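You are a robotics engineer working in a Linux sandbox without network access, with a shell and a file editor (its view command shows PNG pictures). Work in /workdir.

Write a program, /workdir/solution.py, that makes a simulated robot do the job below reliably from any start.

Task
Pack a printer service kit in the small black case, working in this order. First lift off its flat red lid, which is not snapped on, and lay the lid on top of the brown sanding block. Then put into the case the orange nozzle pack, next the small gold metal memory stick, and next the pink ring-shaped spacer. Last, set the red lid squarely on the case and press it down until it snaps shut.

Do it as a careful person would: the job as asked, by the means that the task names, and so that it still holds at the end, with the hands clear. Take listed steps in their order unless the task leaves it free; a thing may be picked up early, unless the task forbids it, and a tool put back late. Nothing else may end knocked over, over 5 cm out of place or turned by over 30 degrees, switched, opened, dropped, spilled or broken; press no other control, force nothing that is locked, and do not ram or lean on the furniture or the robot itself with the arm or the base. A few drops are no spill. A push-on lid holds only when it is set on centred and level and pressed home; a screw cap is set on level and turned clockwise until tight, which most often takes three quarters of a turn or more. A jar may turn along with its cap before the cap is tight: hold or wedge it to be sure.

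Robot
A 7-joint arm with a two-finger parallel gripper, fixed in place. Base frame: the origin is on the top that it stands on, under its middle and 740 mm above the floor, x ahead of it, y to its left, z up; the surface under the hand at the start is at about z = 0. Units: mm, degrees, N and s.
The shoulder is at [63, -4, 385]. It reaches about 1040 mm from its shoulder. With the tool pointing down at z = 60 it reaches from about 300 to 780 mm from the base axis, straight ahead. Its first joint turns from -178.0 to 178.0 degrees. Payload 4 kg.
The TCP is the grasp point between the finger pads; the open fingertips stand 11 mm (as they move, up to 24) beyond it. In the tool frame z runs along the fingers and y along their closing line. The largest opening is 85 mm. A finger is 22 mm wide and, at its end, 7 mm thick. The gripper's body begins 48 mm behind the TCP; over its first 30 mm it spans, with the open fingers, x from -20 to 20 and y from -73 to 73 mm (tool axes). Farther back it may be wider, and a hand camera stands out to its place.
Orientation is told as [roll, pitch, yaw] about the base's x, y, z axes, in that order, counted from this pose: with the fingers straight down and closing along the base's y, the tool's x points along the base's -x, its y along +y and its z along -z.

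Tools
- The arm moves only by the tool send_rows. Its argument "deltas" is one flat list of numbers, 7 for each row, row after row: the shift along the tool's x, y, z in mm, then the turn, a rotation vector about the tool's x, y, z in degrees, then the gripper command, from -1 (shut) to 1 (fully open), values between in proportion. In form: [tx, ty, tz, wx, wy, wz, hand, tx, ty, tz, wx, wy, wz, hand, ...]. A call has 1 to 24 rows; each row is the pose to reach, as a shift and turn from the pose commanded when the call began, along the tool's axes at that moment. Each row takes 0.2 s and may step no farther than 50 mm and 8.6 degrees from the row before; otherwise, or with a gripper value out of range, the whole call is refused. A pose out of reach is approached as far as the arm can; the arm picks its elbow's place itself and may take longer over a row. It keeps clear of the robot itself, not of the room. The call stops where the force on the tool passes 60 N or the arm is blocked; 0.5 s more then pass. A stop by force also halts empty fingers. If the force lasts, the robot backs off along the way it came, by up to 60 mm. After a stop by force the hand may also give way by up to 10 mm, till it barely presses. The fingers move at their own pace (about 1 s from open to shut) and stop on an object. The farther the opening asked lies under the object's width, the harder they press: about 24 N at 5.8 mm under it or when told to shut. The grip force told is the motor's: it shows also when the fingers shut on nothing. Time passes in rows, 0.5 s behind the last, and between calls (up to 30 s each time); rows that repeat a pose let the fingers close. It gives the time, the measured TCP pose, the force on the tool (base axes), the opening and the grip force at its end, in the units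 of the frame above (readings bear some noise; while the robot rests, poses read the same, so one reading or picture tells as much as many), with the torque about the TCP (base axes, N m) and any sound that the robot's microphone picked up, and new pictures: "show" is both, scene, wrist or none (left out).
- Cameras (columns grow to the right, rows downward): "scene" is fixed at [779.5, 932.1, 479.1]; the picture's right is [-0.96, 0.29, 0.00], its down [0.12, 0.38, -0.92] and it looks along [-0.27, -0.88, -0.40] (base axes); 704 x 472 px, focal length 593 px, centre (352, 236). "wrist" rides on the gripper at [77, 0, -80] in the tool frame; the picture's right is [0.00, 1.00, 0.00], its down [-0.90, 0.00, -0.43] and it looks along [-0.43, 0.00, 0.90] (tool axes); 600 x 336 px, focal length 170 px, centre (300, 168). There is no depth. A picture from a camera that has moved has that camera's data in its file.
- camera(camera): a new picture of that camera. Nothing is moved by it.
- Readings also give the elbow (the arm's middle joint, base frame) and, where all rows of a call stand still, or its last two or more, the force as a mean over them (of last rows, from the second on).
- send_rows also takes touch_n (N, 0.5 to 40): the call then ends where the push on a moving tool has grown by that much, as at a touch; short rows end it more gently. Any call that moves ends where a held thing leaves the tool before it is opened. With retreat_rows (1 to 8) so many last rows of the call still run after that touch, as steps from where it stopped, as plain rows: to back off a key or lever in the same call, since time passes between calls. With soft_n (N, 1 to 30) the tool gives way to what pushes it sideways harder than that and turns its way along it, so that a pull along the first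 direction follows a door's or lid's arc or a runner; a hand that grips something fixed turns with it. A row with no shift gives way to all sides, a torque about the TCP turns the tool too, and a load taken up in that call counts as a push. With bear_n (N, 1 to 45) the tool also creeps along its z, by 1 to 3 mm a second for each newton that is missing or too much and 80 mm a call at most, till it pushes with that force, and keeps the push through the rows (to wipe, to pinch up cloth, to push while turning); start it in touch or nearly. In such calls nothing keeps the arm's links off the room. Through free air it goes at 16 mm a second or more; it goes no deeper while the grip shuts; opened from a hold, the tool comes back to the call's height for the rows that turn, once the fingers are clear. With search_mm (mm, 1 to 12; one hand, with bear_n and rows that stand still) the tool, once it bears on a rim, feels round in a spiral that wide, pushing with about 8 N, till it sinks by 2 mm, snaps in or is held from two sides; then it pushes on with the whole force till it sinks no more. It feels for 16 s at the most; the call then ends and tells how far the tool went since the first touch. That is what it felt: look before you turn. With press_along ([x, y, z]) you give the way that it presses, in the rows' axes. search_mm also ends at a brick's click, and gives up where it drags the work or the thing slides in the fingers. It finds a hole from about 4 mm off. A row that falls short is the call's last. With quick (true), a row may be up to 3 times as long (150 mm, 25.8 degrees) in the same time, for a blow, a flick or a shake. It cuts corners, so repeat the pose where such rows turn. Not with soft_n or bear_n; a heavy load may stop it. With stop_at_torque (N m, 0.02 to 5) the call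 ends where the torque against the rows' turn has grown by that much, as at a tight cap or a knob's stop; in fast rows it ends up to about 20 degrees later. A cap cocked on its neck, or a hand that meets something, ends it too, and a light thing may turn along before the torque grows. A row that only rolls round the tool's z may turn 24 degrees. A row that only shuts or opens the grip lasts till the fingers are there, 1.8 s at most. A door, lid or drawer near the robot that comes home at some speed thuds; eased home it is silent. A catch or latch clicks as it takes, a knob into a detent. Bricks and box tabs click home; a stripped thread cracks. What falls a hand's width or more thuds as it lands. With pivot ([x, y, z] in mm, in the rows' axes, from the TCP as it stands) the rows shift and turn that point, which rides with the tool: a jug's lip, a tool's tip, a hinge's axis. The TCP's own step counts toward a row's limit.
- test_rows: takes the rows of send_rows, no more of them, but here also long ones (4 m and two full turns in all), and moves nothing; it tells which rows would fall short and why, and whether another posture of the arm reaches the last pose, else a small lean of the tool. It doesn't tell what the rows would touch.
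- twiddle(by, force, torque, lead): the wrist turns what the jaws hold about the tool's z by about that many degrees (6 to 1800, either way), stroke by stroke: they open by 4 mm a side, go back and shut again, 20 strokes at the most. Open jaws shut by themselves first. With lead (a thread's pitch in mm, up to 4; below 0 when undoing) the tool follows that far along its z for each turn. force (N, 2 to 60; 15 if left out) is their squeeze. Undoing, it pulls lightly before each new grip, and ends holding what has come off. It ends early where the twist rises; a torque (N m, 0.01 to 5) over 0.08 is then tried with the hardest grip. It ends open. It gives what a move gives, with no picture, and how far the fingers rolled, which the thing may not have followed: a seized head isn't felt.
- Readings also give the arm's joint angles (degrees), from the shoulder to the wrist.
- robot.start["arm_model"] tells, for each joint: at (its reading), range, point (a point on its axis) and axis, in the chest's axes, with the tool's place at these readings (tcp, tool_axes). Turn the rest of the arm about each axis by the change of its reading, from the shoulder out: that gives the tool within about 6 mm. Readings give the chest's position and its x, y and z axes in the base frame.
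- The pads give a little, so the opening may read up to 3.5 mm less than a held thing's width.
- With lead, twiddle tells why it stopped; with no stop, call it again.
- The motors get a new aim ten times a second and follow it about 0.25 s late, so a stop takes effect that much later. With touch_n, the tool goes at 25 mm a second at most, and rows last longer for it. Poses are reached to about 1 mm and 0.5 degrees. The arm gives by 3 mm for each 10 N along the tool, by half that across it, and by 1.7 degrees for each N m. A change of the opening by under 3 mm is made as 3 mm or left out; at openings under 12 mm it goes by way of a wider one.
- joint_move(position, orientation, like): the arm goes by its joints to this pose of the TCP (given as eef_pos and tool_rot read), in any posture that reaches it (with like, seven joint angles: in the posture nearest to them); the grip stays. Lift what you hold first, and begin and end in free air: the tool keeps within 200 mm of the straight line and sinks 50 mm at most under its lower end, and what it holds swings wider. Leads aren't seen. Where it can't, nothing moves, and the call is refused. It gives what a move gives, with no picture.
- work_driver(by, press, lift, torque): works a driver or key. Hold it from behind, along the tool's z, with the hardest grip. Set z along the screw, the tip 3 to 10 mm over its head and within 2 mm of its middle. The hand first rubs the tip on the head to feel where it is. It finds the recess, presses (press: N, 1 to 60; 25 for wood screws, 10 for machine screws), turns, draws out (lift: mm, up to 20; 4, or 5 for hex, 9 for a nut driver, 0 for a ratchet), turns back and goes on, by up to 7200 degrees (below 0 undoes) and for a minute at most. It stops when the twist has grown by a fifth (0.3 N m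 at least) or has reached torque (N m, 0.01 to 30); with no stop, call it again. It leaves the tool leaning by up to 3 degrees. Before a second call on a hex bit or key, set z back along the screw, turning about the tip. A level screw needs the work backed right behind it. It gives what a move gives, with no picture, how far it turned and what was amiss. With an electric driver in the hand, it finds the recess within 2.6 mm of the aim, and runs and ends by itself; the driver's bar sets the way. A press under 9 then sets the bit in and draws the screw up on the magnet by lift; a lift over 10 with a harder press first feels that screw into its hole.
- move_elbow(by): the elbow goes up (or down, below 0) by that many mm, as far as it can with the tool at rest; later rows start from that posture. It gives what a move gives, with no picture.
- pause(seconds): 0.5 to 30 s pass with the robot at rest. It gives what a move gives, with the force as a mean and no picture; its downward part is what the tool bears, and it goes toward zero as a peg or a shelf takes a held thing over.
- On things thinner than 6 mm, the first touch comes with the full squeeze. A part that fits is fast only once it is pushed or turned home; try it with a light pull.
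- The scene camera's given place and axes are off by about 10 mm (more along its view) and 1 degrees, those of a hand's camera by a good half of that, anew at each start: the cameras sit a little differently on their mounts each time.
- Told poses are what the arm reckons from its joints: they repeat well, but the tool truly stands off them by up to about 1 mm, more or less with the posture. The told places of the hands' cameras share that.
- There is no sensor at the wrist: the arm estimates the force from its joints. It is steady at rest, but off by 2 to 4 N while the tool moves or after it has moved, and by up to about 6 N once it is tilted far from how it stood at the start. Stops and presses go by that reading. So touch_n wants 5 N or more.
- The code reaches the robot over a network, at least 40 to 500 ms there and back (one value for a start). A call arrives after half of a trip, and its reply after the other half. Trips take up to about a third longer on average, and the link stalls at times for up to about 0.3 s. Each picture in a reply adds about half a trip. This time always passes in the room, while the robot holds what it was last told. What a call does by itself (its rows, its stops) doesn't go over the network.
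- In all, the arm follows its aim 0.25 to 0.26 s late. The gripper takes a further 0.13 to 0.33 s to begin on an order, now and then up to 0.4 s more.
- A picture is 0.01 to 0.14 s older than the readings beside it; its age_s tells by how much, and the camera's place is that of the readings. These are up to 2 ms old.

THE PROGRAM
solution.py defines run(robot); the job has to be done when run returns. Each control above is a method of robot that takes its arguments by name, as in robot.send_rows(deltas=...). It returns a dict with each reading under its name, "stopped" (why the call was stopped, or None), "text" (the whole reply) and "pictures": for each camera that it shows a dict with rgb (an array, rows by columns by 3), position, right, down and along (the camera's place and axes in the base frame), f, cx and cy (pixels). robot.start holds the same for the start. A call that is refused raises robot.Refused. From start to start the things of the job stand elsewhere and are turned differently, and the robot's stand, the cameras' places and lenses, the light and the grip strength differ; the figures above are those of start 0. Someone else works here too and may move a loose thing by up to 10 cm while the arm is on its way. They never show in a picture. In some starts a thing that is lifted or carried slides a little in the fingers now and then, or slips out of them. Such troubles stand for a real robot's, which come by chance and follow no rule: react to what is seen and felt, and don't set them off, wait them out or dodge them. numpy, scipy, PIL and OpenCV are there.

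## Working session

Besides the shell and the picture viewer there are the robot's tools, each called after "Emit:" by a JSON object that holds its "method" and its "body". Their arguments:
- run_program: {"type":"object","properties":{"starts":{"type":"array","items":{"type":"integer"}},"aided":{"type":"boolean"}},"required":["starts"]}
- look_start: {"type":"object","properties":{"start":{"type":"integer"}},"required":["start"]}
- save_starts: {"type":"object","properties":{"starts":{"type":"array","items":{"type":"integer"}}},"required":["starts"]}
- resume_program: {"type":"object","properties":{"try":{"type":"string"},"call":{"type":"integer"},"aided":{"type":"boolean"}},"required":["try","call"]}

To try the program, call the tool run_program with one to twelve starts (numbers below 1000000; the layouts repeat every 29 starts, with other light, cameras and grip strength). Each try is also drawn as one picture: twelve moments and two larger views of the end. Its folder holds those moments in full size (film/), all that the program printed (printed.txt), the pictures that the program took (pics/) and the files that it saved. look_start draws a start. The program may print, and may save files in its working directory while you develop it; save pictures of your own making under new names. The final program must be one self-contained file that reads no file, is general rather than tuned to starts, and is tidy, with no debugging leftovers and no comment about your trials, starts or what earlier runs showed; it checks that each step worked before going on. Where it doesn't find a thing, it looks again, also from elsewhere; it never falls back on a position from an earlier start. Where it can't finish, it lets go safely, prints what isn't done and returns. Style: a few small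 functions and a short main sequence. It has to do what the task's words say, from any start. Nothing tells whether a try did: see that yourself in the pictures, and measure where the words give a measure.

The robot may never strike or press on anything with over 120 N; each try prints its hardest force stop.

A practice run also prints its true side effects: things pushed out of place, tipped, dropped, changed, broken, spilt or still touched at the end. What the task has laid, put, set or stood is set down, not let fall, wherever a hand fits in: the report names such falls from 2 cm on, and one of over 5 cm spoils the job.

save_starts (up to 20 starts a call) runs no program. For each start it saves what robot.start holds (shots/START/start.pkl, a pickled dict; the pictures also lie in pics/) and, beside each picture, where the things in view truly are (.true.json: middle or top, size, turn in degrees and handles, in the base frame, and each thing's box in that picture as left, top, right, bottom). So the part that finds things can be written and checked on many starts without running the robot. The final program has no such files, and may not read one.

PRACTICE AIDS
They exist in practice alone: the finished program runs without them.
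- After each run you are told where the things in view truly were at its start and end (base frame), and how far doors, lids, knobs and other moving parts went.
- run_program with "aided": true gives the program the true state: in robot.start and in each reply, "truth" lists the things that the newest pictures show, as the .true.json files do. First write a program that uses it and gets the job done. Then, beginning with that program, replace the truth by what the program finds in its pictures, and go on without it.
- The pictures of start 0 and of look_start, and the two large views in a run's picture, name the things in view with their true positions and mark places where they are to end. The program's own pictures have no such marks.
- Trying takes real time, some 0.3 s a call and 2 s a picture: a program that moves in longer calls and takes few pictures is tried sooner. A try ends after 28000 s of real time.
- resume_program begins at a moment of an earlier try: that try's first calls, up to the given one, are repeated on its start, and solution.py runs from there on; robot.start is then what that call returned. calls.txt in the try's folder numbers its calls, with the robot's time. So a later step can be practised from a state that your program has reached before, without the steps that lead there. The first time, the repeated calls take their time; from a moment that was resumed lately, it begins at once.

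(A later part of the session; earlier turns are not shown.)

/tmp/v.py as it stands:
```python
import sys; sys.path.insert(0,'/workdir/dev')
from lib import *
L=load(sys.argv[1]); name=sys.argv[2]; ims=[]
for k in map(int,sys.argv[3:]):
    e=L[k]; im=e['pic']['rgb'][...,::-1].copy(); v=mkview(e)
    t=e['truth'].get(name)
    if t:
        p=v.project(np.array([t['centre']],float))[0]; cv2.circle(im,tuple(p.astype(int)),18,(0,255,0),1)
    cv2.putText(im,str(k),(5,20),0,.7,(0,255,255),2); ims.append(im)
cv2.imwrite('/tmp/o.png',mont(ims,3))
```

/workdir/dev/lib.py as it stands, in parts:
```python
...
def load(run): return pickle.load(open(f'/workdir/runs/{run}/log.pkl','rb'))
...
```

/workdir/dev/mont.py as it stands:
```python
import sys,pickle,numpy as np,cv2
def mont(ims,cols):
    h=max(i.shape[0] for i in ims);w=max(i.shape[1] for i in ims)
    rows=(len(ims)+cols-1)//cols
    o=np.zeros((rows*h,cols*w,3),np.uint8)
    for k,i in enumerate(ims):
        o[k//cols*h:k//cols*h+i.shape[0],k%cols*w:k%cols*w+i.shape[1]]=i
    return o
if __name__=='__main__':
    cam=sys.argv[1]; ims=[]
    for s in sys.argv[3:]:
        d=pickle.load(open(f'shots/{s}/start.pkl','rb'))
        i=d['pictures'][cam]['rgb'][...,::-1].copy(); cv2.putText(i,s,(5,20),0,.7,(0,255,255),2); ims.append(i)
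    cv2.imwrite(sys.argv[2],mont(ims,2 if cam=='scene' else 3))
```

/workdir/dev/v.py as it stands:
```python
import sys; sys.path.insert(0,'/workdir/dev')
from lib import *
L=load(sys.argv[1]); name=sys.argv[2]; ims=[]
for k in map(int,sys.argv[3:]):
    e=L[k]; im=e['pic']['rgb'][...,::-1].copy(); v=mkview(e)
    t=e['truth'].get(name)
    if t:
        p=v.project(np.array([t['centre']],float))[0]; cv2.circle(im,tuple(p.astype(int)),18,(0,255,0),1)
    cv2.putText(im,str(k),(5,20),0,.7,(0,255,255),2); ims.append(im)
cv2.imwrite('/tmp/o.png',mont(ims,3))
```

Emit:
{"method": "run_program", "body": {"starts": [13,28,4,0,2,3,8,10], "aided": true}}

```text
start 13: the program ran to its end; ended at 1037 s after 469 calls; force stops 0; side effects: none; picture: runs/025_start13/film.png
truly, at the start (base frame, mm): fuse case lid middle [397.0, 232.0, 67.0], turned -61.0 degrees; sanding block middle [432.0, 93.0, 15.0], turned -139.0 degrees; nozzle pack middle [731.0, 426.0, 9.0], turned 152.0 degrees; fuse case middle [397.0, 232.0, 30.0], turned -61.0 degrees; metal memory stick middle [252.0, 234.0, 3.0], turned -23.0 degrees; pink printed spacer middle [573.0, 331.0, 10.0], turned -131.0 degrees; orange filament spool middle [610.0, -380.0, 453.0], turned -140.0 degrees; masking tape middle [390.0, -380.0, 433.0], turned 180.0 degrees; pink printed cube middle [588.0, -38.0, 13.0], turned 116.0 degrees; grey printed bracket middle [490.0, -102.0, 18.0], turned -32.0 degrees; blue printed gear middle [585.0, -100.0, 10.0], turned 79.0 degrees; cross screwdriver middle [480.0, -170.0, 15.0], turned -178.0 degrees; insulating tape middle [280.0, -320.0, 430.0], turned 180.0 degrees; steel tweezers middle [434.0, -30.0, 4.0], turned 166.0 degrees; tweezer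 leaf middle [437.0, -36.0, 4.0], turned to -0.0 degrees (shut 0.0, open 4.0); blue printed hook middle [651.0, -73.0, 8.0], turned -106.0 degrees
truly, at the end (base frame, mm): fuse case lid middle [395.0, 234.0, 67.0], turned 119.0 degrees; sanding block middle [432.0, 94.0, 15.0], turned -140.0 degrees; fuse case middle [395.0, 234.0, 30.0], turned -61.0 degrees; sponge middle [250.0, 150.0, 16.0]; tweezer leaf middle [437.0, -36.0, 4.0], turned to -0.0 degrees (shut 0.0, open 4.0); steel tweezers middle [434.0, -30.0, 4.0], turned 166.0 degrees; pink printed cube middle [588.0, -38.0, 13.0], turned 116.0 degrees; grey printed bracket middle [490.0, -102.0, 18.0], turned -32.0 degrees; wire brush middle [300.0, -118.0, 20.0], turned -179.0 degrees; stuck first layer middle [750.0, 140.0, 9.0], turned 180.0 degrees; spare build plate middle [750.0, 140.0, 3.0], turned 180.0 degrees; blue printed gear middle [585.0, -100.0, 10.0], turned 79.0 degrees; green printed cube middle [710.0, -15.0, 13.0], turned -143.0 degrees; blue printed hook middle [651.0, -73.0, 8.0], turned -106.0 degrees; ruler middle [750.0, 35.0, 2.0], turned 180.0 degrees; cross screwdriver middle [480.0, -170.0, 15.0], turned -178.0 degrees
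truly, parts that move: tweezer leaf turns from 0 (shut) to 4 (open) degrees: -0 at the start, -0 to -0 on the way, -0 at the end
113 DROP lid [413. 119.  91.]
116 RETRY the lid slipped out
126 confirm lid [416. 110.   6.] False pic 30
139 confirm lid [ 307. -160.   39.] False pic 33
165 confirm lid [397. 232.  10.] False pic 37
180 LAID lid False [429. 217. 250.] [ 32.  16.  -0. 129.  12.  10. -16.]
191 RETRY the lid wasn't felt where it was seen
201 confirm lid [411. 115.   6.] False pic 43
215 LAID lid False [428. 217. 251.] [ 32.  16.   0. 129.  12.  10. -17.]
231 RETRY the lid wasn't felt where it was seen
246 confirm lid [422. 123.   6.] False pic 49
258 confirm lid [ 308. -161.   39.] False pic 52
289 LAID lid False [428. 217. 250.] [ 30.  16.  -2. 129.  15.  10. -20.]
300 RETRY the lid wasn't felt where it was seen
418 RETRY the lid doesn't stay put
521 RETRY the lid doesn't stay put
574 LAID lid True [491. 310. 114.] [ 13.  63.  -1.  77. -44.  68.  50.]
574 RETRY the lid had to be moved first
643 DROP pack [693. 413. 106.]
646 RETRY the pack slipped out
686 DROP pack [638. 440. 104.]
689 RETRY the pack slipped out
782 DROP stick [406. 264.  88.]
785 RETRY the stick slipped out
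819 DROP spacer [430. 176.  95.]
820 heard thud
822 RETRY the spacer slipped out
977 LAID lid True [528. 296. 107.] [ 10.  67.   2. 122.  50. -72.   6.]
977 RETRY the lid didn't snap shut
end 1036 snapped True cpu 86

start 28: the program ran to its end; ended at 414 s after 208 calls; force stops 0; side effects: fuse case was dropped, not set down; picture: runs/025_start28/film.png
truly, at the start (base frame, mm): fuse case lid middle [405.0, 219.0, 67.0], turned 138.0 degrees; sanding block middle [526.0, 69.0, 15.0], turned 24.0 degrees; nozzle pack middle [772.0, 401.0, 9.0], turned -8.0 degrees; fuse case middle [406.0, 219.0, 30.0], turned 138.0 degrees; metal memory stick middle [210.0, 430.0, 3.0], turned 26.0 degrees; pink printed spacer middle [276.0, 380.0, 10.0], turned -160.0 degrees; sponge middle [250.0, 150.0, 16.0]; steel tweezers middle [434.0, -30.0, 4.0], turned 166.0 degrees; tweezer leaf middle [437.0, -36.0, 4.0], turned to -0.0 degrees (shut 0.0, open 4.0); pink printed cube middle [588.0, -38.0, 13.0], turned 116.0 degrees; grey printed bracket middle [490.0, -102.0, 18.0], turned -32.0 degrees
truly, at the end (base frame, mm): fuse case lid middle [526.0, 69.0, 36.0], turned -155.0 degrees; sanding block middle [527.0, 68.0, 15.0], turned 25.0 degrees; fuse case middle [429.0, 225.0, 30.0], turned 33.0 degrees; metal memory stick middle [333.0, 193.0, 8.0], turned -98.0 degrees; pink printed spacer middle [276.0, 380.0, 10.0], turned -160.0 degrees; green printed cube middle [710.0, -15.0, 13.0], turned -143.0 degrees; stuck first layer middle [750.0, 140.0, 9.0], turned 180.0 degrees; pink printed cube middle [588.0, -38.0, 13.0], turned 116.0 degrees; spare build plate middle [750.0, 140.0, 3.0], turned 180.0 degrees; ruler middle [750.0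, 35.0, 2.0], turned 180.0 degrees; blue printed hook middle [651.0, -73.0, 8.0], turned -106.0 degrees; orange printed gear middle [765.0, -50.0, 10.0], turned 180.0 degrees; blue printed gear middle [585.0, -100.0, 10.0], turned 79.0 degrees; white printed spacer middle [698.0, -116.0, 10.0], turned 42.0 degrees; orange printed star middle [818.0, -19.0, 6.0], turned 153.0 degrees; steel tweezers middle [434.0, -30.0, 4.0], turned 166.0 degrees
truly, parts that move: tweezer leaf turns from 0 (shut) to 4 (open) degrees: -0 at the start, -0 to -0 on the way, -0 at the end
104 DROP lid [473. 169.  93.]
107 RETRY the lid slipped out
117 LAID lid False [408. 253. 250.] [ 35.  17.  -3. 128.  18.  11. -22.]
133 DRAGGED lid
133 RETRY the lid had to be moved first
192 DROP pack [652. 233. 106.]
195 RETRY the pack slipped out
221 DROP pack [608. 234.  99.]
225 RETRY the pack slipped out
278 confirm pack [441. 182.  45.] False pic 50
284 confirm pack [441. 182.  45.] False pic 51
296 heard thud
329 DROP stick [349. 213.  89.]
331 RETRY the stick slipped out
358 confirm stick [404. 221.   7.] False pic 62
362 confirm stick [413. 473.   8.] False pic 63
371 confirm stick [323. 473.   8.] False pic 65
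374 confirm stick [333. 194.   3.] False pic 66
388 confirm stick [535. 474.   8.] False pic 68
395 confirm stick [ 409. -141.    3.] False pic 69
Stopped: the stick can't be found. Not done: put the memory stick into the case; put the spacer into the case; snap the lid shut on the case.
end 414 snapped False cpu 48

start 4: the program ran to its end; ended at 434 s after 252 calls; force stops 0; side effects: none; picture: runs/025_start4/film.png
truly, at the start (base frame, mm): fuse case lid middle [417.0, -105.0, 67.0], turned -132.0 degrees; sanding block middle [503.0, -193.0, 15.0], turned 156.0 degrees; nozzle pack middle [721.0, -103.0, 9.0], turned 86.0 degrees; fuse case middle [417.0, -104.0, 30.0], turned -132.0 degrees; metal memory stick middle [275.0, 95.0, 3.0], turned 110.0 degrees; pink printed spacer middle [595.0, -50.0, 10.0], turned 112.0 degrees; sponge middle [283.0, -71.0, 16.0]
truly, at the end (base frame, mm): fuse case lid middle [417.0, -104.0, 67.0], turned -133.0 degrees; sanding block middle [503.0, -193.0, 15.0], turned 156.0 degrees; fuse case middle [417.0, -104.0, 30.0], turned -132.0 degrees; sponge middle [283.0, -71.0, 16.0]; tweezer leaf middle [284.0, -334.0, 4.0], turned to -0.0 degrees (shut 0.0, open 4.0); steel tweezers middle [285.0, -328.0, 4.0], turned 121.0 degrees; pink printed cube middle [389.0, -443.0, 13.0], turned 71.0 degrees; grey printed bracket middle [274.0, -419.0, 18.0], turned -77.0 degrees; wire brush middle [129.0, -296.0, 20.0], turned 136.0 degrees; microfibre cloth middle [55.0, 22.0, 3.0], its own corners [[280.0, 35.0, 3.0], [45.0, 245.0, 4.0], [-169.0, 12.0, 3.0], [66.0, -203.0, 5.0]], 100% lying open; blue printed gear middle [343.0, -484.0, 10.0], turned 34.0 degrees; stuck first layer middle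 [629.0, -431.0, 9.0], turned 135.0 degrees; spare build plate middle [629.0, -431.0, 3.0], turned 135.0 degrees; cross screwdriver middle [219.0, -460.0, 15.0], turned 137.0 degrees; blue printed hook middle [408.0, -512.0, 8.0], turned -151.0 degrees; green printed cube middle [491.0, -513.0, 13.0], turned 172.0 degrees
truly, parts that move: tweezer leaf turns from 0 (shut) to 4 (open) degrees: -0 at the start, -0 to -0 on the way, -0 at the end
48 confirm pack [ 499. -196.   39.] False pic 12
94 DROP lid [ 524. -157.   91.]
98 RETRY the lid slipped out
152 DROP pack [ 667. -129.  104.]
155 RETRY the pack slipped out
194 DROP pack [ 621. -153.  115.]
197 RETRY the pack slipped out
242 LAID pack True [ 408. -293.  115.] [-12.  52.  -0. 117.  81.  45. 106.]
242 RETRY the pack had to be moved first
325 DROP stick [369.  48.  90.]
327 RETRY the stick slipped out
386 DROP spacer [451. -72.  97.]
389 RETRY the spacer slipped out
end 434 snapped True cpu 33

start 0: the program ran to its end; ended at 378 s after 208 calls; force stops 0; side effects: none; picture: runs/025_start0/film.png
truly, at the start (base frame, mm): fuse case lid middle [525.0, 41.0, 67.0], turned 84.0 degrees; sanding block middle [407.0, 170.0, 15.0], turned 138.0 degrees; nozzle pack middle [810.0, 228.0, 9.0], turned 35.0 degrees; fuse case middle [525.0, 40.0, 30.0], turned 84.0 degrees; metal memory stick middle [355.0, 53.0, 3.0], turned -91.0 degrees; pink printed spacer middle [647.0, 414.0, 10.0], turned -1.0 degrees; sponge middle [250.0, 100.0, 16.0]
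truly, at the end (base frame, mm): fuse case lid middle [406.0, 170.0, 36.0], turned -42.0 degrees; sanding block middle [406.0, 169.0, 15.0], turned 137.0 degrees; nozzle pack middle [573.0, 12.0, 9.0], turned 78.0 degrees; fuse case middle [516.0, 44.0, 30.0], turned 84.0 degrees; metal memory stick middle [355.0, 53.0, 3.0], turned -91.0 degrees; pink printed spacer middle [647.0, 414.0, 10.0], turned -1.0 degrees; pink printed cube middle [588.0, -88.0, 13.0], turned 116.0 degrees; green printed cube middle [710.0, -65.0, 13.0], turned -143.0 degrees; stuck first layer middle [750.0, 90.0, 9.0], turned 180.0 degrees; spare build plate middle [750.0, 90.0, 3.0], turned 180.0 degrees; ruler middle [750.0, -15.0, 2.0], turned 180.0 degrees; blue printed hook middle [651.0, -123.0, 8.0], turned -106.0 degrees; steel tweezers middle [434.0, -80.0, 4.0], turned 166.0 degrees; tweezer leaf middle [437.0, -86.0, 4.0], turned to -0.0 degrees (shut 0.0, open 4.0); blue printed gear middle [585.0, -150.0, 10.0], turned 79.0 degrees; grey printed bracket middle [490.0, -152.0, 18.0], turned -32.0 degrees
truly, parts that move: tweezer leaf turns from 0 (shut) to 4 (open) degrees: -0 at the start, -0 to -0 on the way, -0 at the end
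98 DROP lid [522.  69.  99.]
101 RETRY the lid slipped out
171 DROP pack [710. 235. 101.]
174 RETRY the pack slipped out
207 DROP pack [576.  64. 123.]
210 RETRY the pack slipped out
236 RETRY the fingers met something beside the pack
248 RETRY the fingers met something beside the pack
260 RETRY the fingers met something beside the pack
272 RETRY the fingers met something beside the pack
295 RETRY the fingers met something beside the pack
307 RETRY the fingers met something beside the pack
327 RETRY the fingers met something beside the pack
339 RETRY the fingers met something beside the pack
361 RETRY the fingers met something beside the pack
374 RETRY the fingers met something beside the pack
Stopped: the fingers met something beside the pack. Not done: put the nozzle pack into the case; put the memory stick into the case; put the spacer into the case; snap the lid shut on the case.
end 378 snapped False cpu 23

start 2: the program ran to its end; ended at 413 s after 230 calls; force stops 0; side effects: none; picture: runs/025_start2/film.png
truly, at the start (base frame, mm): fuse case lid middle [388.0, 207.0, 67.0], turned 180.0 degrees; sanding block middle [526.0, 74.0, 15.0], turned 29.0 degrees; nozzle pack middle [394.0, 310.0, 9.0], turned 177.0 degrees; fuse case middle [388.0, 207.0, 30.0], turned 180.0 degrees; metal memory stick middle [240.0, 448.0, 3.0], turned -161.0 degrees; pink printed spacer middle [561.0, 393.0, 10.0], turned 130.0 degrees; sponge middle [250.0, 150.0, 16.0]; steel tweezers middle [434.0, -30.0, 4.0], turned 166.0 degrees; tweezer leaf middle [437.0, -36.0, 4.0], turned to -0.0 degrees (shut 0.0, open 4.0); pink printed cube middle [588.0, -38.0, 13.0], turned 116.0 degrees; stuck first layer middle [750.0, 140.0, 9.0], turned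 180.0 degrees; spare build plate middle [750.0, 140.0, 3.0], turned 180.0 degrees; grey printed bracket middle [490.0, -102.0, 18.0], turned -32.0 degrees
truly, at the end (base frame, mm): fuse case lid middle [389.0, 207.0, 67.0], turned 179.0 degrees; sanding block middle [526.0, 74.0, 15.0], turned 29.0 degrees; fuse case middle [389.0, 208.0, 30.0], turned 180.0 degrees; sponge middle [250.0, 150.0, 16.0]; tweezer leaf middle [437.0, -36.0, 4.0], turned to -0.0 degrees (shut 0.0, open 4.0); steel tweezers middle [434.0, -30.0, 4.0], turned 166.0 degrees; pink printed cube middle [588.0, -38.0, 13.0], turned 116.0 degrees; grey printed bracket middle [490.0, -102.0, 18.0], turned -32.0 degrees; wire brush middle [300.0, -118.0, 20.0], turned -179.0 degrees; blue printed gear middle [585.0, -100.0, 10.0], turned 79.0 degrees; stuck first layer middle [750.0, 140.0, 9.0], turned 180.0 degrees; spare build plate middle [750.0, 140.0, 3.0], turned 180.0 degrees; green printed cube middle [710.0, -15.0, 13.0], turned -143.0 degrees; blue printed hook middle [651.0, -73.0, 8.0], turned -106.0 degrees; cross screwdriver middle [480.0, -170.0, 15.0], turned -178.0 degrees; microfibre cloth middle [23.0, 55.0, 3.0], its own corners [[174.0, 222.0, 3.0], [-142.0, 205.0, 4.0], [-128.0, -111.0, 3.0], [190.0, -96.0, 5.0]], 100% lying open
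truly, parts that move: tweezer leaf turns from 0 (shut) to 4 (open) degrees: -0 at the start, -0 to -0 on the way, -0 at the end
86 DROP lid [416. 198.  98.]
90 RETRY the lid slipped out
158 DROP pack [368. 481. 119.]
162 RETRY the pack slipped out
201 RETRY the pack slipped out
291 DROP stick [411. 196.  87.]
294 RETRY the stick slipped out
326 DROP spacer [477. 215.  95.]
329 RETRY the spacer slipped out
end 413 snapped True cpu 23

start 3: the program ran to its end; ended at 451 s after 247 calls; force stops 0; side effects: none; picture: runs/025_start3/film.png
truly, at the start (base frame, mm): fuse case lid middle [443.0, -104.0, 67.0], turned 98.0 degrees; sanding block middle [203.0, -221.0, 15.0], turned -116.0 degrees; nozzle pack middle [442.0, -274.0, 9.0], turned -173.0 degrees; fuse case middle [443.0, -105.0, 30.0], turned 98.0 degrees; metal memory stick middle [598.0, 2.0, 3.0], turned -44.0 degrees; pink printed spacer middle [433.0, 71.0, 10.0], turned -111.0 degrees; sponge middle [283.0, -71.0, 16.0]
truly, at the end (base frame, mm): fuse case lid middle [443.0, -106.0, 67.0], turned 99.0 degrees; sanding block middle [203.0, -221.0, 15.0], turned -116.0 degrees; fuse case middle [443.0, -106.0, 30.0], turned 98.0 degrees; sponge middle [286.0, -66.0, 16.0]; tweezer leaf middle [284.0, -334.0, 4.0], turned to -0.0 degrees (shut 0.0, open 4.0); steel tweezers middle [285.0, -328.0, 4.0], turned 121.0 degrees; pink printed cube middle [389.0, -443.0, 13.0], turned 71.0 degrees; grey printed bracket middle [274.0, -419.0, 18.0], turned -77.0 degrees; wire brush middle [129.0, -296.0, 20.0], turned 136.0 degrees; microfibre cloth middle [55.0, 22.0, 3.0], its own corners [[280.0, 35.0, 3.0], [45.0, 245.0, 4.0], [-169.0, 12.0, 3.0], [66.0, -203.0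, 5.0]], 100% lying open
truly, parts that move: tweezer leaf turns from 0 (shut) to 4 (open) degrees: -0 at the start, -0 to -0 on the way, -0 at the end; sliding caliper jaw slides from 0 (shut) to 150 (open) mm: 21 at the start, 21 to 21 on the way, 21 at the end
107 DROP lid [ 280. -260.   91.]
110 RETRY the lid slipped out
185 DROP pack [ 332. -207.  120.]
187 heard thud
189 RETRY the pack slipped out
216 DROP pack [ 313. -143.  116.]
219 RETRY the pack slipped out
292 DROP stick [536. -63.  90.]
294 RETRY the stick slipped out
363 DROP spacer [440.  58. 105.]
364 heard thud
366 RETRY the spacer slipped out
end 451 snapped True cpu 33

start 8: the program ran to its end; ended at 530 s after 308 calls; force stops 0; side effects: none; picture: runs/025_start8/film.png
truly, at the start (base frame, mm): fuse case lid middle [247.0, -525.0, 67.0], turned -171.0 degrees; sanding block middle [65.0, -272.0, 15.0], turned -63.0 degrees; nozzle pack middle [391.0, -628.0, 9.0], turned -49.0 degrees; fuse case middle [248.0, -525.0, 30.0], turned -171.0 degrees; metal memory stick middle [504.0, -494.0, 3.0], turned -143.0 degrees; pink printed spacer middle [348.0, -307.0, 10.0], turned 31.0 degrees; steel tweezers middle [20.0, -434.0, 4.0], turned 76.0 degrees; tweezer leaf middle [14.0, -437.0, 4.0], turned to -0.0 degrees (shut 0.0, open 4.0); grey printed bracket middle [-52.0, -490.0, 18.0], turned -122.0 degrees; pink printed cube middle [12.0, -588.0, 13.0], turned 26.0 degrees; blue printed gear middle [-50.0, -585.0, 10.0], turned -11.0 degrees; cross screwdriver middle [-120.0, -480.0, 15.0], turned 92.0 degrees; wire brush middle [-68.0, -300.0, 20.0], turned 91.0 degrees; blue printed hook middle [-23.0, -651.0, 8.0], turned 164.0 degrees; sponge middle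 [200.0, -250.0, 16.0]; green printed cube middle [35.0, -710.0, 13.0], turned 127.0 degrees
truly, at the end (base frame, mm): fuse case lid middle [292.0, -547.0, 66.0], turned -23.0 degrees; sanding block middle [65.0, -272.0, 15.0], turned -64.0 degrees; fuse case middle [292.0, -547.0, 30.0], turned 157.0 degrees; stuck first layer middle [190.0, -750.0, 9.0], turned 90.0 degrees; spare build plate middle [190.0, -750.0, 3.0], turned 90.0 degrees; pink printed cube middle [12.0, -588.0, 13.0], turned 26.0 degrees; ruler middle [85.0, -750.0, 2.0], turned 90.0 degrees; steel tweezers middle [20.0, -434.0, 4.0], turned 76.0 degrees; tweezer leaf middle [14.0, -437.0, 4.0], turned to -0.0 degrees (shut 0.0, open 4.0); green printed cube middle [35.0, -710.0, 13.0], turned 127.0 degrees; sponge middle [200.0, -250.0, 16.0]; blue printed hook middle [-23.0, -651.0, 8.0], turned 164.0 degrees; blue printed gear middle [-50.0, -585.0, 10.0], turned -11.0 degrees; grey printed bracket middle [-52.0, -490.0, 18.0], turned -122.0 degrees; orange printed gear middle [0.0, -765.0, 10.0], turned 90.0 degrees; orange printed star middle [31.0, -818.0, 6.0], turned 63.0 degrees
truly, parts that move: tweezer leaf turns from 0 (shut) to 4 (open) degrees: -0 at the start, -0 to -0 on the way, -0 at the end; sliding caliper jaw slides from 0 (shut) to 150 (open) mm: 21 at the start, 21 to 21 on the way, 21 at the end
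83 DROP lid [ 226. -451.   94.]
86 RETRY the lid slipped out
104 LAID lid False [ 266. -399.  250.] [-66.  18.  -1. 125. -17.  12.  25.]
119 DRAGGED lid
119 RETRY the lid had to be moved first
176 LAID lid True [ 389. -369.  105.] [-51.  50.   1. 134.   8. -44.  -0.]
176 RETRY the lid had to be moved first
235 DROP pack [ 380. -500.  108.]
238 RETRY the pack slipped out
265 DROP pack [ 306. -520.  112.]
268 RETRY the pack slipped out
336 RETRY the fingers missed the stick
362 RETRY the stick has moved
387 DROP stick [ 206. -517.  185.]
388 heard thud
390 RETRY the stick slipped out
446 DROP spacer [ 281. -417.   99.]
448 RETRY the spacer slipped out
end 529 snapped True cpu 42

start 10: the program ran to its end; ended at 247 s after 121 calls; force stops 0; side effects: nozzle pack on the floor; picture: runs/025_start10/film.png
truly, at the start (base frame, mm): fuse case lid middle [424.0, 225.0, 67.0], turned -134.0 degrees; sanding block middle [519.0, 73.0, 15.0], turned -79.0 degrees; nozzle pack middle [505.0, 411.0, 9.0], turned 3.0 degrees; fuse case middle [425.0, 226.0, 30.0], turned -134.0 degrees; metal memory stick middle [341.0, 425.0, 3.0], turned 150.0 degrees; pink printed spacer middle [406.0, 320.0, 10.0], turned -36.0 degrees; steel tweezers middle [434.0, -30.0, 4.0], turned 166.0 degrees; tweezer leaf middle [437.0, -36.0, 4.0], turned to -0.0 degrees (shut 0.0, open 4.0); grey printed bracket middle [490.0, -102.0, 18.0], turned -32.0 degrees; pink printed cube middle [588.0, -38.0, 13.0], turned 116.0 degrees; blue printed gear middle [585.0, -100.0, 10.0], turned 79.0 degrees; cross screwdriver middle [480.0, -170.0, 15.0], turned -178.0 degrees; blue printed hook middle [651.0, -73.0, 8.0], turned -106.0 degrees; wire brush middle [300.0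, -118.0, 20.0], turned -179.0 degrees; green printed cube middle [710.0, -15.0, 13.0], turned -143.0 degrees; hex key middle [670.0, -165.0, 3.0], turned -175.0 degrees
truly, at the end (base frame, mm): fuse case lid middle [521.0, 69.0, 36.0], turned 101.0 degrees; sanding block middle [520.0, 73.0, 15.0], turned -79.0 degrees; fuse case middle [425.0, 226.0, 30.0], turned -134.0 degrees; metal memory stick middle [341.0, 425.0, 3.0], turned 150.0 degrees; pink printed spacer middle [406.0, 320.0, 10.0], turned -36.0 degrees; stuck first layer middle [750.0, 140.0, 9.0], turned 180.0 degrees; spare build plate middle [750.0, 140.0, 3.0], turned 180.0 degrees; green printed cube middle [710.0, -15.0, 13.0], turned -143.0 degrees; pink printed cube middle [588.0, -38.0, 13.0], turned 116.0 degrees; ruler middle [750.0, 35.0, 2.0], turned 180.0 degrees; blue printed hook middle [651.0, -73.0, 8.0], turned -106.0 degrees; orange printed gear middle [765.0, -50.0, 10.0], turned 180.0 degrees; blue printed gear middle [585.0, -100.0, 10.0], turned 79.0 degrees; steel tweezers middle [434.0, -30.0, 4.0], turned 166.0 degrees; orange printed star middle [818.0, -19.0, 6.0], turned 153.0 degrees; white printed spacer middle [698.0, -116.0, 10.0], turned 42.0 degrees
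truly, parts that move: tweezer leaf turns from 0 (shut) to 4 (open) degrees: -0 at the start, -0 to -0 on the way, -0 at the end
94 DROP lid [434. 143.  96.]
97 RETRY the lid slipped out
161 DROP pack [523. 494. 105.]
162 heard thud
164 RETRY the pack slipped out
197 confirm pack [425. 226.  13.] False pic 36
200 confirm pack [330. 416.  40.] False pic 37
Stopped: the pack can't be found. Not done: put the nozzle pack into the case; put the memory stick into the case; put the spacer into the case; snap the lid shut on the case.
end 246 snapped False cpu 30
```

```bash
cd /workdir; sed -n '/^25[0-9] /,/^33[0-9] /p' runs/025_start28/events.txt | cut -c1-150 | head -70; cd dev; python3 - <<'E'
from lib import *
L=load('025_start28')
for k in range(47,58):
    e=L[k]; print(k,round(e['t']),{n:(t['centre'],t.get('yaw'),t.get('tilt')) for n,t in e['seen'].items() if n in('pack','case')})
E
```

```text
251 #137 send_rows [553.6, 263.3, 122.2] [36, 48, 0, 95, 30, 31, -81] w41.2/27.8 F[1.0, -0.1, -0.7] None None
254 #138 joint_move [421.4, 217.2, 146.0] [48, 40, -1, 114, 45, 36, -29] w41.2/27.8 F[0.9, -0.6, 0.1] None None
256 #139 joint_move [373.9, 183.0, 163.1] [54, 36, -1, 124, 53, 38, -4] w39.9/24.3 F[1.2, -0.3, 0.3] None None
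258 #140 joint_move [335.9, 147.7, 166.2] [60, 34, -1, 134, 64, 38, 18] w39.9/24.4 F[0.7, -1.1, 0.0] None None
pic 46 wrist
258 load pack [37.5  0.6 29.3] [-1.9, 0.9, -2.0]
258 fit case 0.96 [-2.8, 0.9, 0.0] moved 2
260 #142 joint_move [402.9, 221.6, 166.9] [56, 39, -1, 116, 53, 44, 38] w39.9/24.5 F[-0.5, -1.4, -0.7] None None
pic 47 wrist
260 load pack [37.5  0.6 29.4] [-1.7, 0.6, -1.2]
260 fit case 0.73 [-1.5, 1.0, 0.0] moved 1
262 #144 send_rows [404.0, 221.8, 167.0] [55, 39, -2, 116, 52, 43, 39] w39.9/24.8 F[1.2, -1.6, -0.7] None None
267 #145 send_rows [404.5, 220.2, 83.9] [59, 51, 4, 116, 61, 34, 26] w39.7/23.9 F[1.2, -1.7, 0.2] stopped in row 22: the force on the tool changed by 
268 #146 send_rows [404.9, 220.5, 81.6] [59, 51, 4, 116, 61, 33, 26] w39.7/23.9 F[1.1, -1.3, -0.1] stopped in row 3: the force on the tool changed by 
270 #147 send_rows [404.9, 220.4, 81.2] [59, 51, 4, 116, 61, 33, 26] w45.1/0.1 F[1.2, -1.2, -0.6] None None
271 #148 send_rows [404.0, 220.0, 135.9] [56, 43, 0, 117, 56, 40, 34] w45.1/0.1 F[0.4, -2.1, 0.0] None None
pic 48 wrist
271 fit case 0.2 [2.6, 20.8, -55.0] moved 21
271 not spotted case pic 48
271 fit pack 0.81 [36.4, -38.2, -22.5] moved 77
pic 49 wrist
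278 #151 joint_move [426.4, 196.6, 274.4] [32, 22, 0, 105, 6, 52, -14] w45.1/0.0 F[0.7, 0.1, -2.2] None None
pic 50 wrist
278 fit pack 0.53 [-75.8, -61.9, -203.0] moved 81
278 confirm pack [441. 182.  45.] False pic 50
284 #153 joint_move [425.4, 196.8, 273.6] [31, 22, -2, 106, 8, 51, 65] w45.1/0.1 F[0.1, -0.7, -0.7] None None
pic 51 wrist
284 fit pack 0.28 [41.9, -93.7, -171.9] moved 61
284 confirm pack [441. 182.  45.] False pic 51
290 #155 joint_move [417.7, 237.1, 249.8] [36, 16, 1, 129, 12, 10, -17] w45.1/0.1 F[1.3, -0.5, -1.7] None None
pic 52 wrist
296 #157 joint_move [330.3, 187.9, 250.2] [33, 16, -2, 121, 1, 43, -6] w45.6/0.0 F[0.4, 0.9, 0.1] None thud
296 heard thud
pic 53 wrist
305 #159 joint_move [419.2, 221.0, 242.5] [34, 25, 1, 107, 2, 45, -87] w45.6/0.2 F[0.5, 0.2, -0.9] None None
pic 54 wrist
305 fit pack 0.85 [-1.7, 0.6, 11.8] moved 13
308 #161 joint_move [422.9, 219.9, 143.8] [34, 37, 2, 112, 2, 29, -87] w45.6/0.0 F[0.8, -1.1, 0.5] None None
pic 55 wrist
308 fit pack 0.77 [0.4, 0.9, 0.0] moved 12
308 confirm pack [430. 219.  12.] True pic 55
308 grip stick (np.int64(16), np.int64(36), 0.0, array([211., 431.,  25.]), 0)
312 #163 send_rows [423.0, 220.1, 144.3] [34, 37, 2, 112, 2, 29, -87] w36.3/0.2 F[0.8, -1.1, 0.4] None None
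315 #164 joint_move [210.0, 430.9, 108.0] [70, 44, 0, 105, 1, 31, -45] w36.3/0.1 F[1.5, -3.2, -0.3] None None
pic 56 wrist
315 fit stick 0.75 [0.5, 1.0, 0.0] moved 0
315 grip stick (np.int64(16), np.int64(36), 0.0, array([210., 431.,  25.]), 0)
317 #166 send_rows [210.4, 430.8, 108.2] [70, 44, 0, 105, 1, 31, -45] w36.3/0.0 F[1.4, -3.2, -0.3] None None
318 #167 send_rows [210.5, 430.8, 108.0] [70, 44, -1, 104, 1, 32, -46] w36.3/0.0 F[0.5, -2.8, -1.8] None None
323 #168 send_rows [210.9, 430.8, 25.5] [70, 55, -1, 104, 0, 21, -45] w36.3/0.1 F[2.4, -0.3, -1.9] None None
325 #169 send_rows [210.3, 431.5, 25.4] [70, 55, 0, 104, 0, 21, -45] w16.0/28.5 F[0.0, -0.4, -0.7] None None
327 #170 send_rows [210.5, 431.3, 121.1] [70, 43, 0, 104, 0, 33, -45] w16.0/28.2 F[-0.2, -1.8, -2.6] None None
329 #171 joint_move [348.9, 212.7, 111.1] [37, 38, 1, 124, -1, 18, -59] w16.0/28.7 F[1.1, -1.4, -1.6] None None
329 DROP stick [349. 213.  89.]
330 #172 send_rows [349.5, 213.4, 111.0] [36, 38, 0, 124, -1, 19, -58] w23.9/0.1 F[1.4, -0.4, -0.9] None None
47 260 {'pack': ([393.0, 231.0, 123.0], 138.0, 129), 'case': ([406.0, 220.0, 30.0], 139.0, 0)}
48 271 {'pack': ([405.0, 220.0, 68.0], 139.0, 180), 'case': ([403.0, 221.0, 85.0], 138.0, 0)}
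49 271 {'pack': ([405.0, 220.0, 69.0], 139.0, 180), 'case': ([403.0, 221.0, 86.0], 139.0, 0)}
50 278 {'pack': ([454.0, 209.0, 212.0], 24.0, 147), 'case': ([457.0, 205.0, 234.0], 24.0, 33)}
51 284 {'pack': ([418.0, 218.0, 209.0], 103.0, 154), 'case': ([423.0, 222.0, 230.0], 103.0, 26)}
52 290 {'pack': ([445.0, 260.0, 192.0], 28.0, 149), 'case': ([450.0, 254.0, 213.0], 28.0, 31)}
53 296 {'pack': ([430.0, 218.0, 13.0], 33.0, 180), 'case': ([429.0, 225.0, 30.0], 33.0, 0)}
54 305 {'pack': ([430.0, 218.0, 13.0], 33.0, 180), 'case': ([429.0, 225.0, 30.0], 33.0, 0)}
55 308 {'pack': ([430.0, 218.0, 13.0], 33.0, 180), 'case': ([429.0, 225.0, 30.0], 33.0, 0)}
56 315 {'pack': ([430.0, 218.0, 13.0], 33.0, 180), 'case': ([429.0, 225.0, 30.0], 33.0, 0)}
57 332 {'pack': ([430.0, 218.0, 13.0], 33.0, 180), 'case': ([429.0, 225.0, 30.0], 33.0, 0)}
```

```bash
cd /workdir; sed -n '/^30[0-9] /,/^42[0-9] /p' runs/025_start13/events.txt | grep -E "fit|grip|confirm|RETRY" | sed 's/np.int64//g' | cut -c1-120 | head -40; cd dev; python3 - <<'E'
from lib import *
L=load('025_start13')
for k in (30,45,60,70):
    e=L[k]; print(k,round(e['t']),{n:(t['centre'],t.get('yaw'),t.get('tilt')) for n,t in e['seen'].items() if n in('lid',)})
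E
python3 v.py 025_start13 lid 30 41 43; cp /tmp/o.png /tmp/a.png; python3 v.py 025_start28 pack 48 49 51;  python3 -c "
import cv2,numpy as np
cv2.imwrite('/tmp/o.png',np.vstack([cv2.imread('/tmp/a.png'),cv2.imread('/tmp/o.png')]))"
```

```text
300 RETRY the lid wasn't felt where it was seen
308 fit lid 0.48 [-2.9, 2.9, 1.2] moved 10
311 fit lid 0.5 [-2.6, 3.4, 1.2] moved 1
311 confirm lid [392. 143.  22.] True pic 60
311 grip lid None
315 grip lid ((12), (32), 0.0, array([386., 152.,  71.]), 20)
320 fit lid 0.54 [10.1, -15.6, -24.0] moved 34
326 fit lid 0.79 [-1.5, -0.8, -3.1] moved 28
329 fit lid 0.73 [-1.2, -0.1, -3.1] moved 1
329 confirm lid [407. 121.   6.] True pic 65
329 grip lid ((12), (32), 0.0, array([382., 155.,  63.]), 32)
339 fit lid 0.34 [0.4, -0.9, -3.1] moved 2
348 fit lid 0.77 [-1.1, -1.0, -3.1] moved 1
351 fit lid 0.74 [-1.3, -0.1, -3.1] moved 1
351 confirm lid [396. 137.  27.] True pic 69
351 grip lid ((12), (32), 0.0, array([382., 155.,  63.]), 32)
362 fit lid 0.45 [-3.7, -3.7, -3.1] moved 4
371 fit lid 0.8 [-1.2, -0.9, -3.1] moved 1
373 fit lid 0.7 [-1.4, 0.0, -3.1] moved 1
373 confirm lid [396. 137.  27.] True pic 73
373 grip lid ((12), (32), 0.0, array([382., 155.,  63.]), 32)
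383 fit lid 0.34 [0.5, -0.7, -3.1] moved 2
393 fit lid 0.76 [-1.0, -0.9, -3.1] moved 1
395 fit lid 0.69 [-1.1, -0.3, -3.1] moved 1
395 confirm lid [396. 137.  27.] True pic 77
395 grip lid ((12), (32), 0.0, array([382., 155.,  63.]), 32)
405 fit lid 0.52 [24.6, -17.5, -24.0] moved 37
414 fit lid 0.87 [-1.1, -0.6, -2.7] moved 37
418 fit lid 0.71 [-0.8, -0.1, -2.7] moved 1
418 confirm lid [422. 120.   6.] True pic 81
418 RETRY the lid doesn't stay put
30 126 {'lid': ([407.0, 126.0, 31.0], -139.0, 90)}
45 210 {'lid': ([407.0, 126.0, 31.0], -139.0, 90)}
60 311 {'lid': ([397.0, 137.0, 30.0], -143.0, 120)}
70 362 {'lid': ([397.0, 137.0, 30.0], -143.0, 120)}
```

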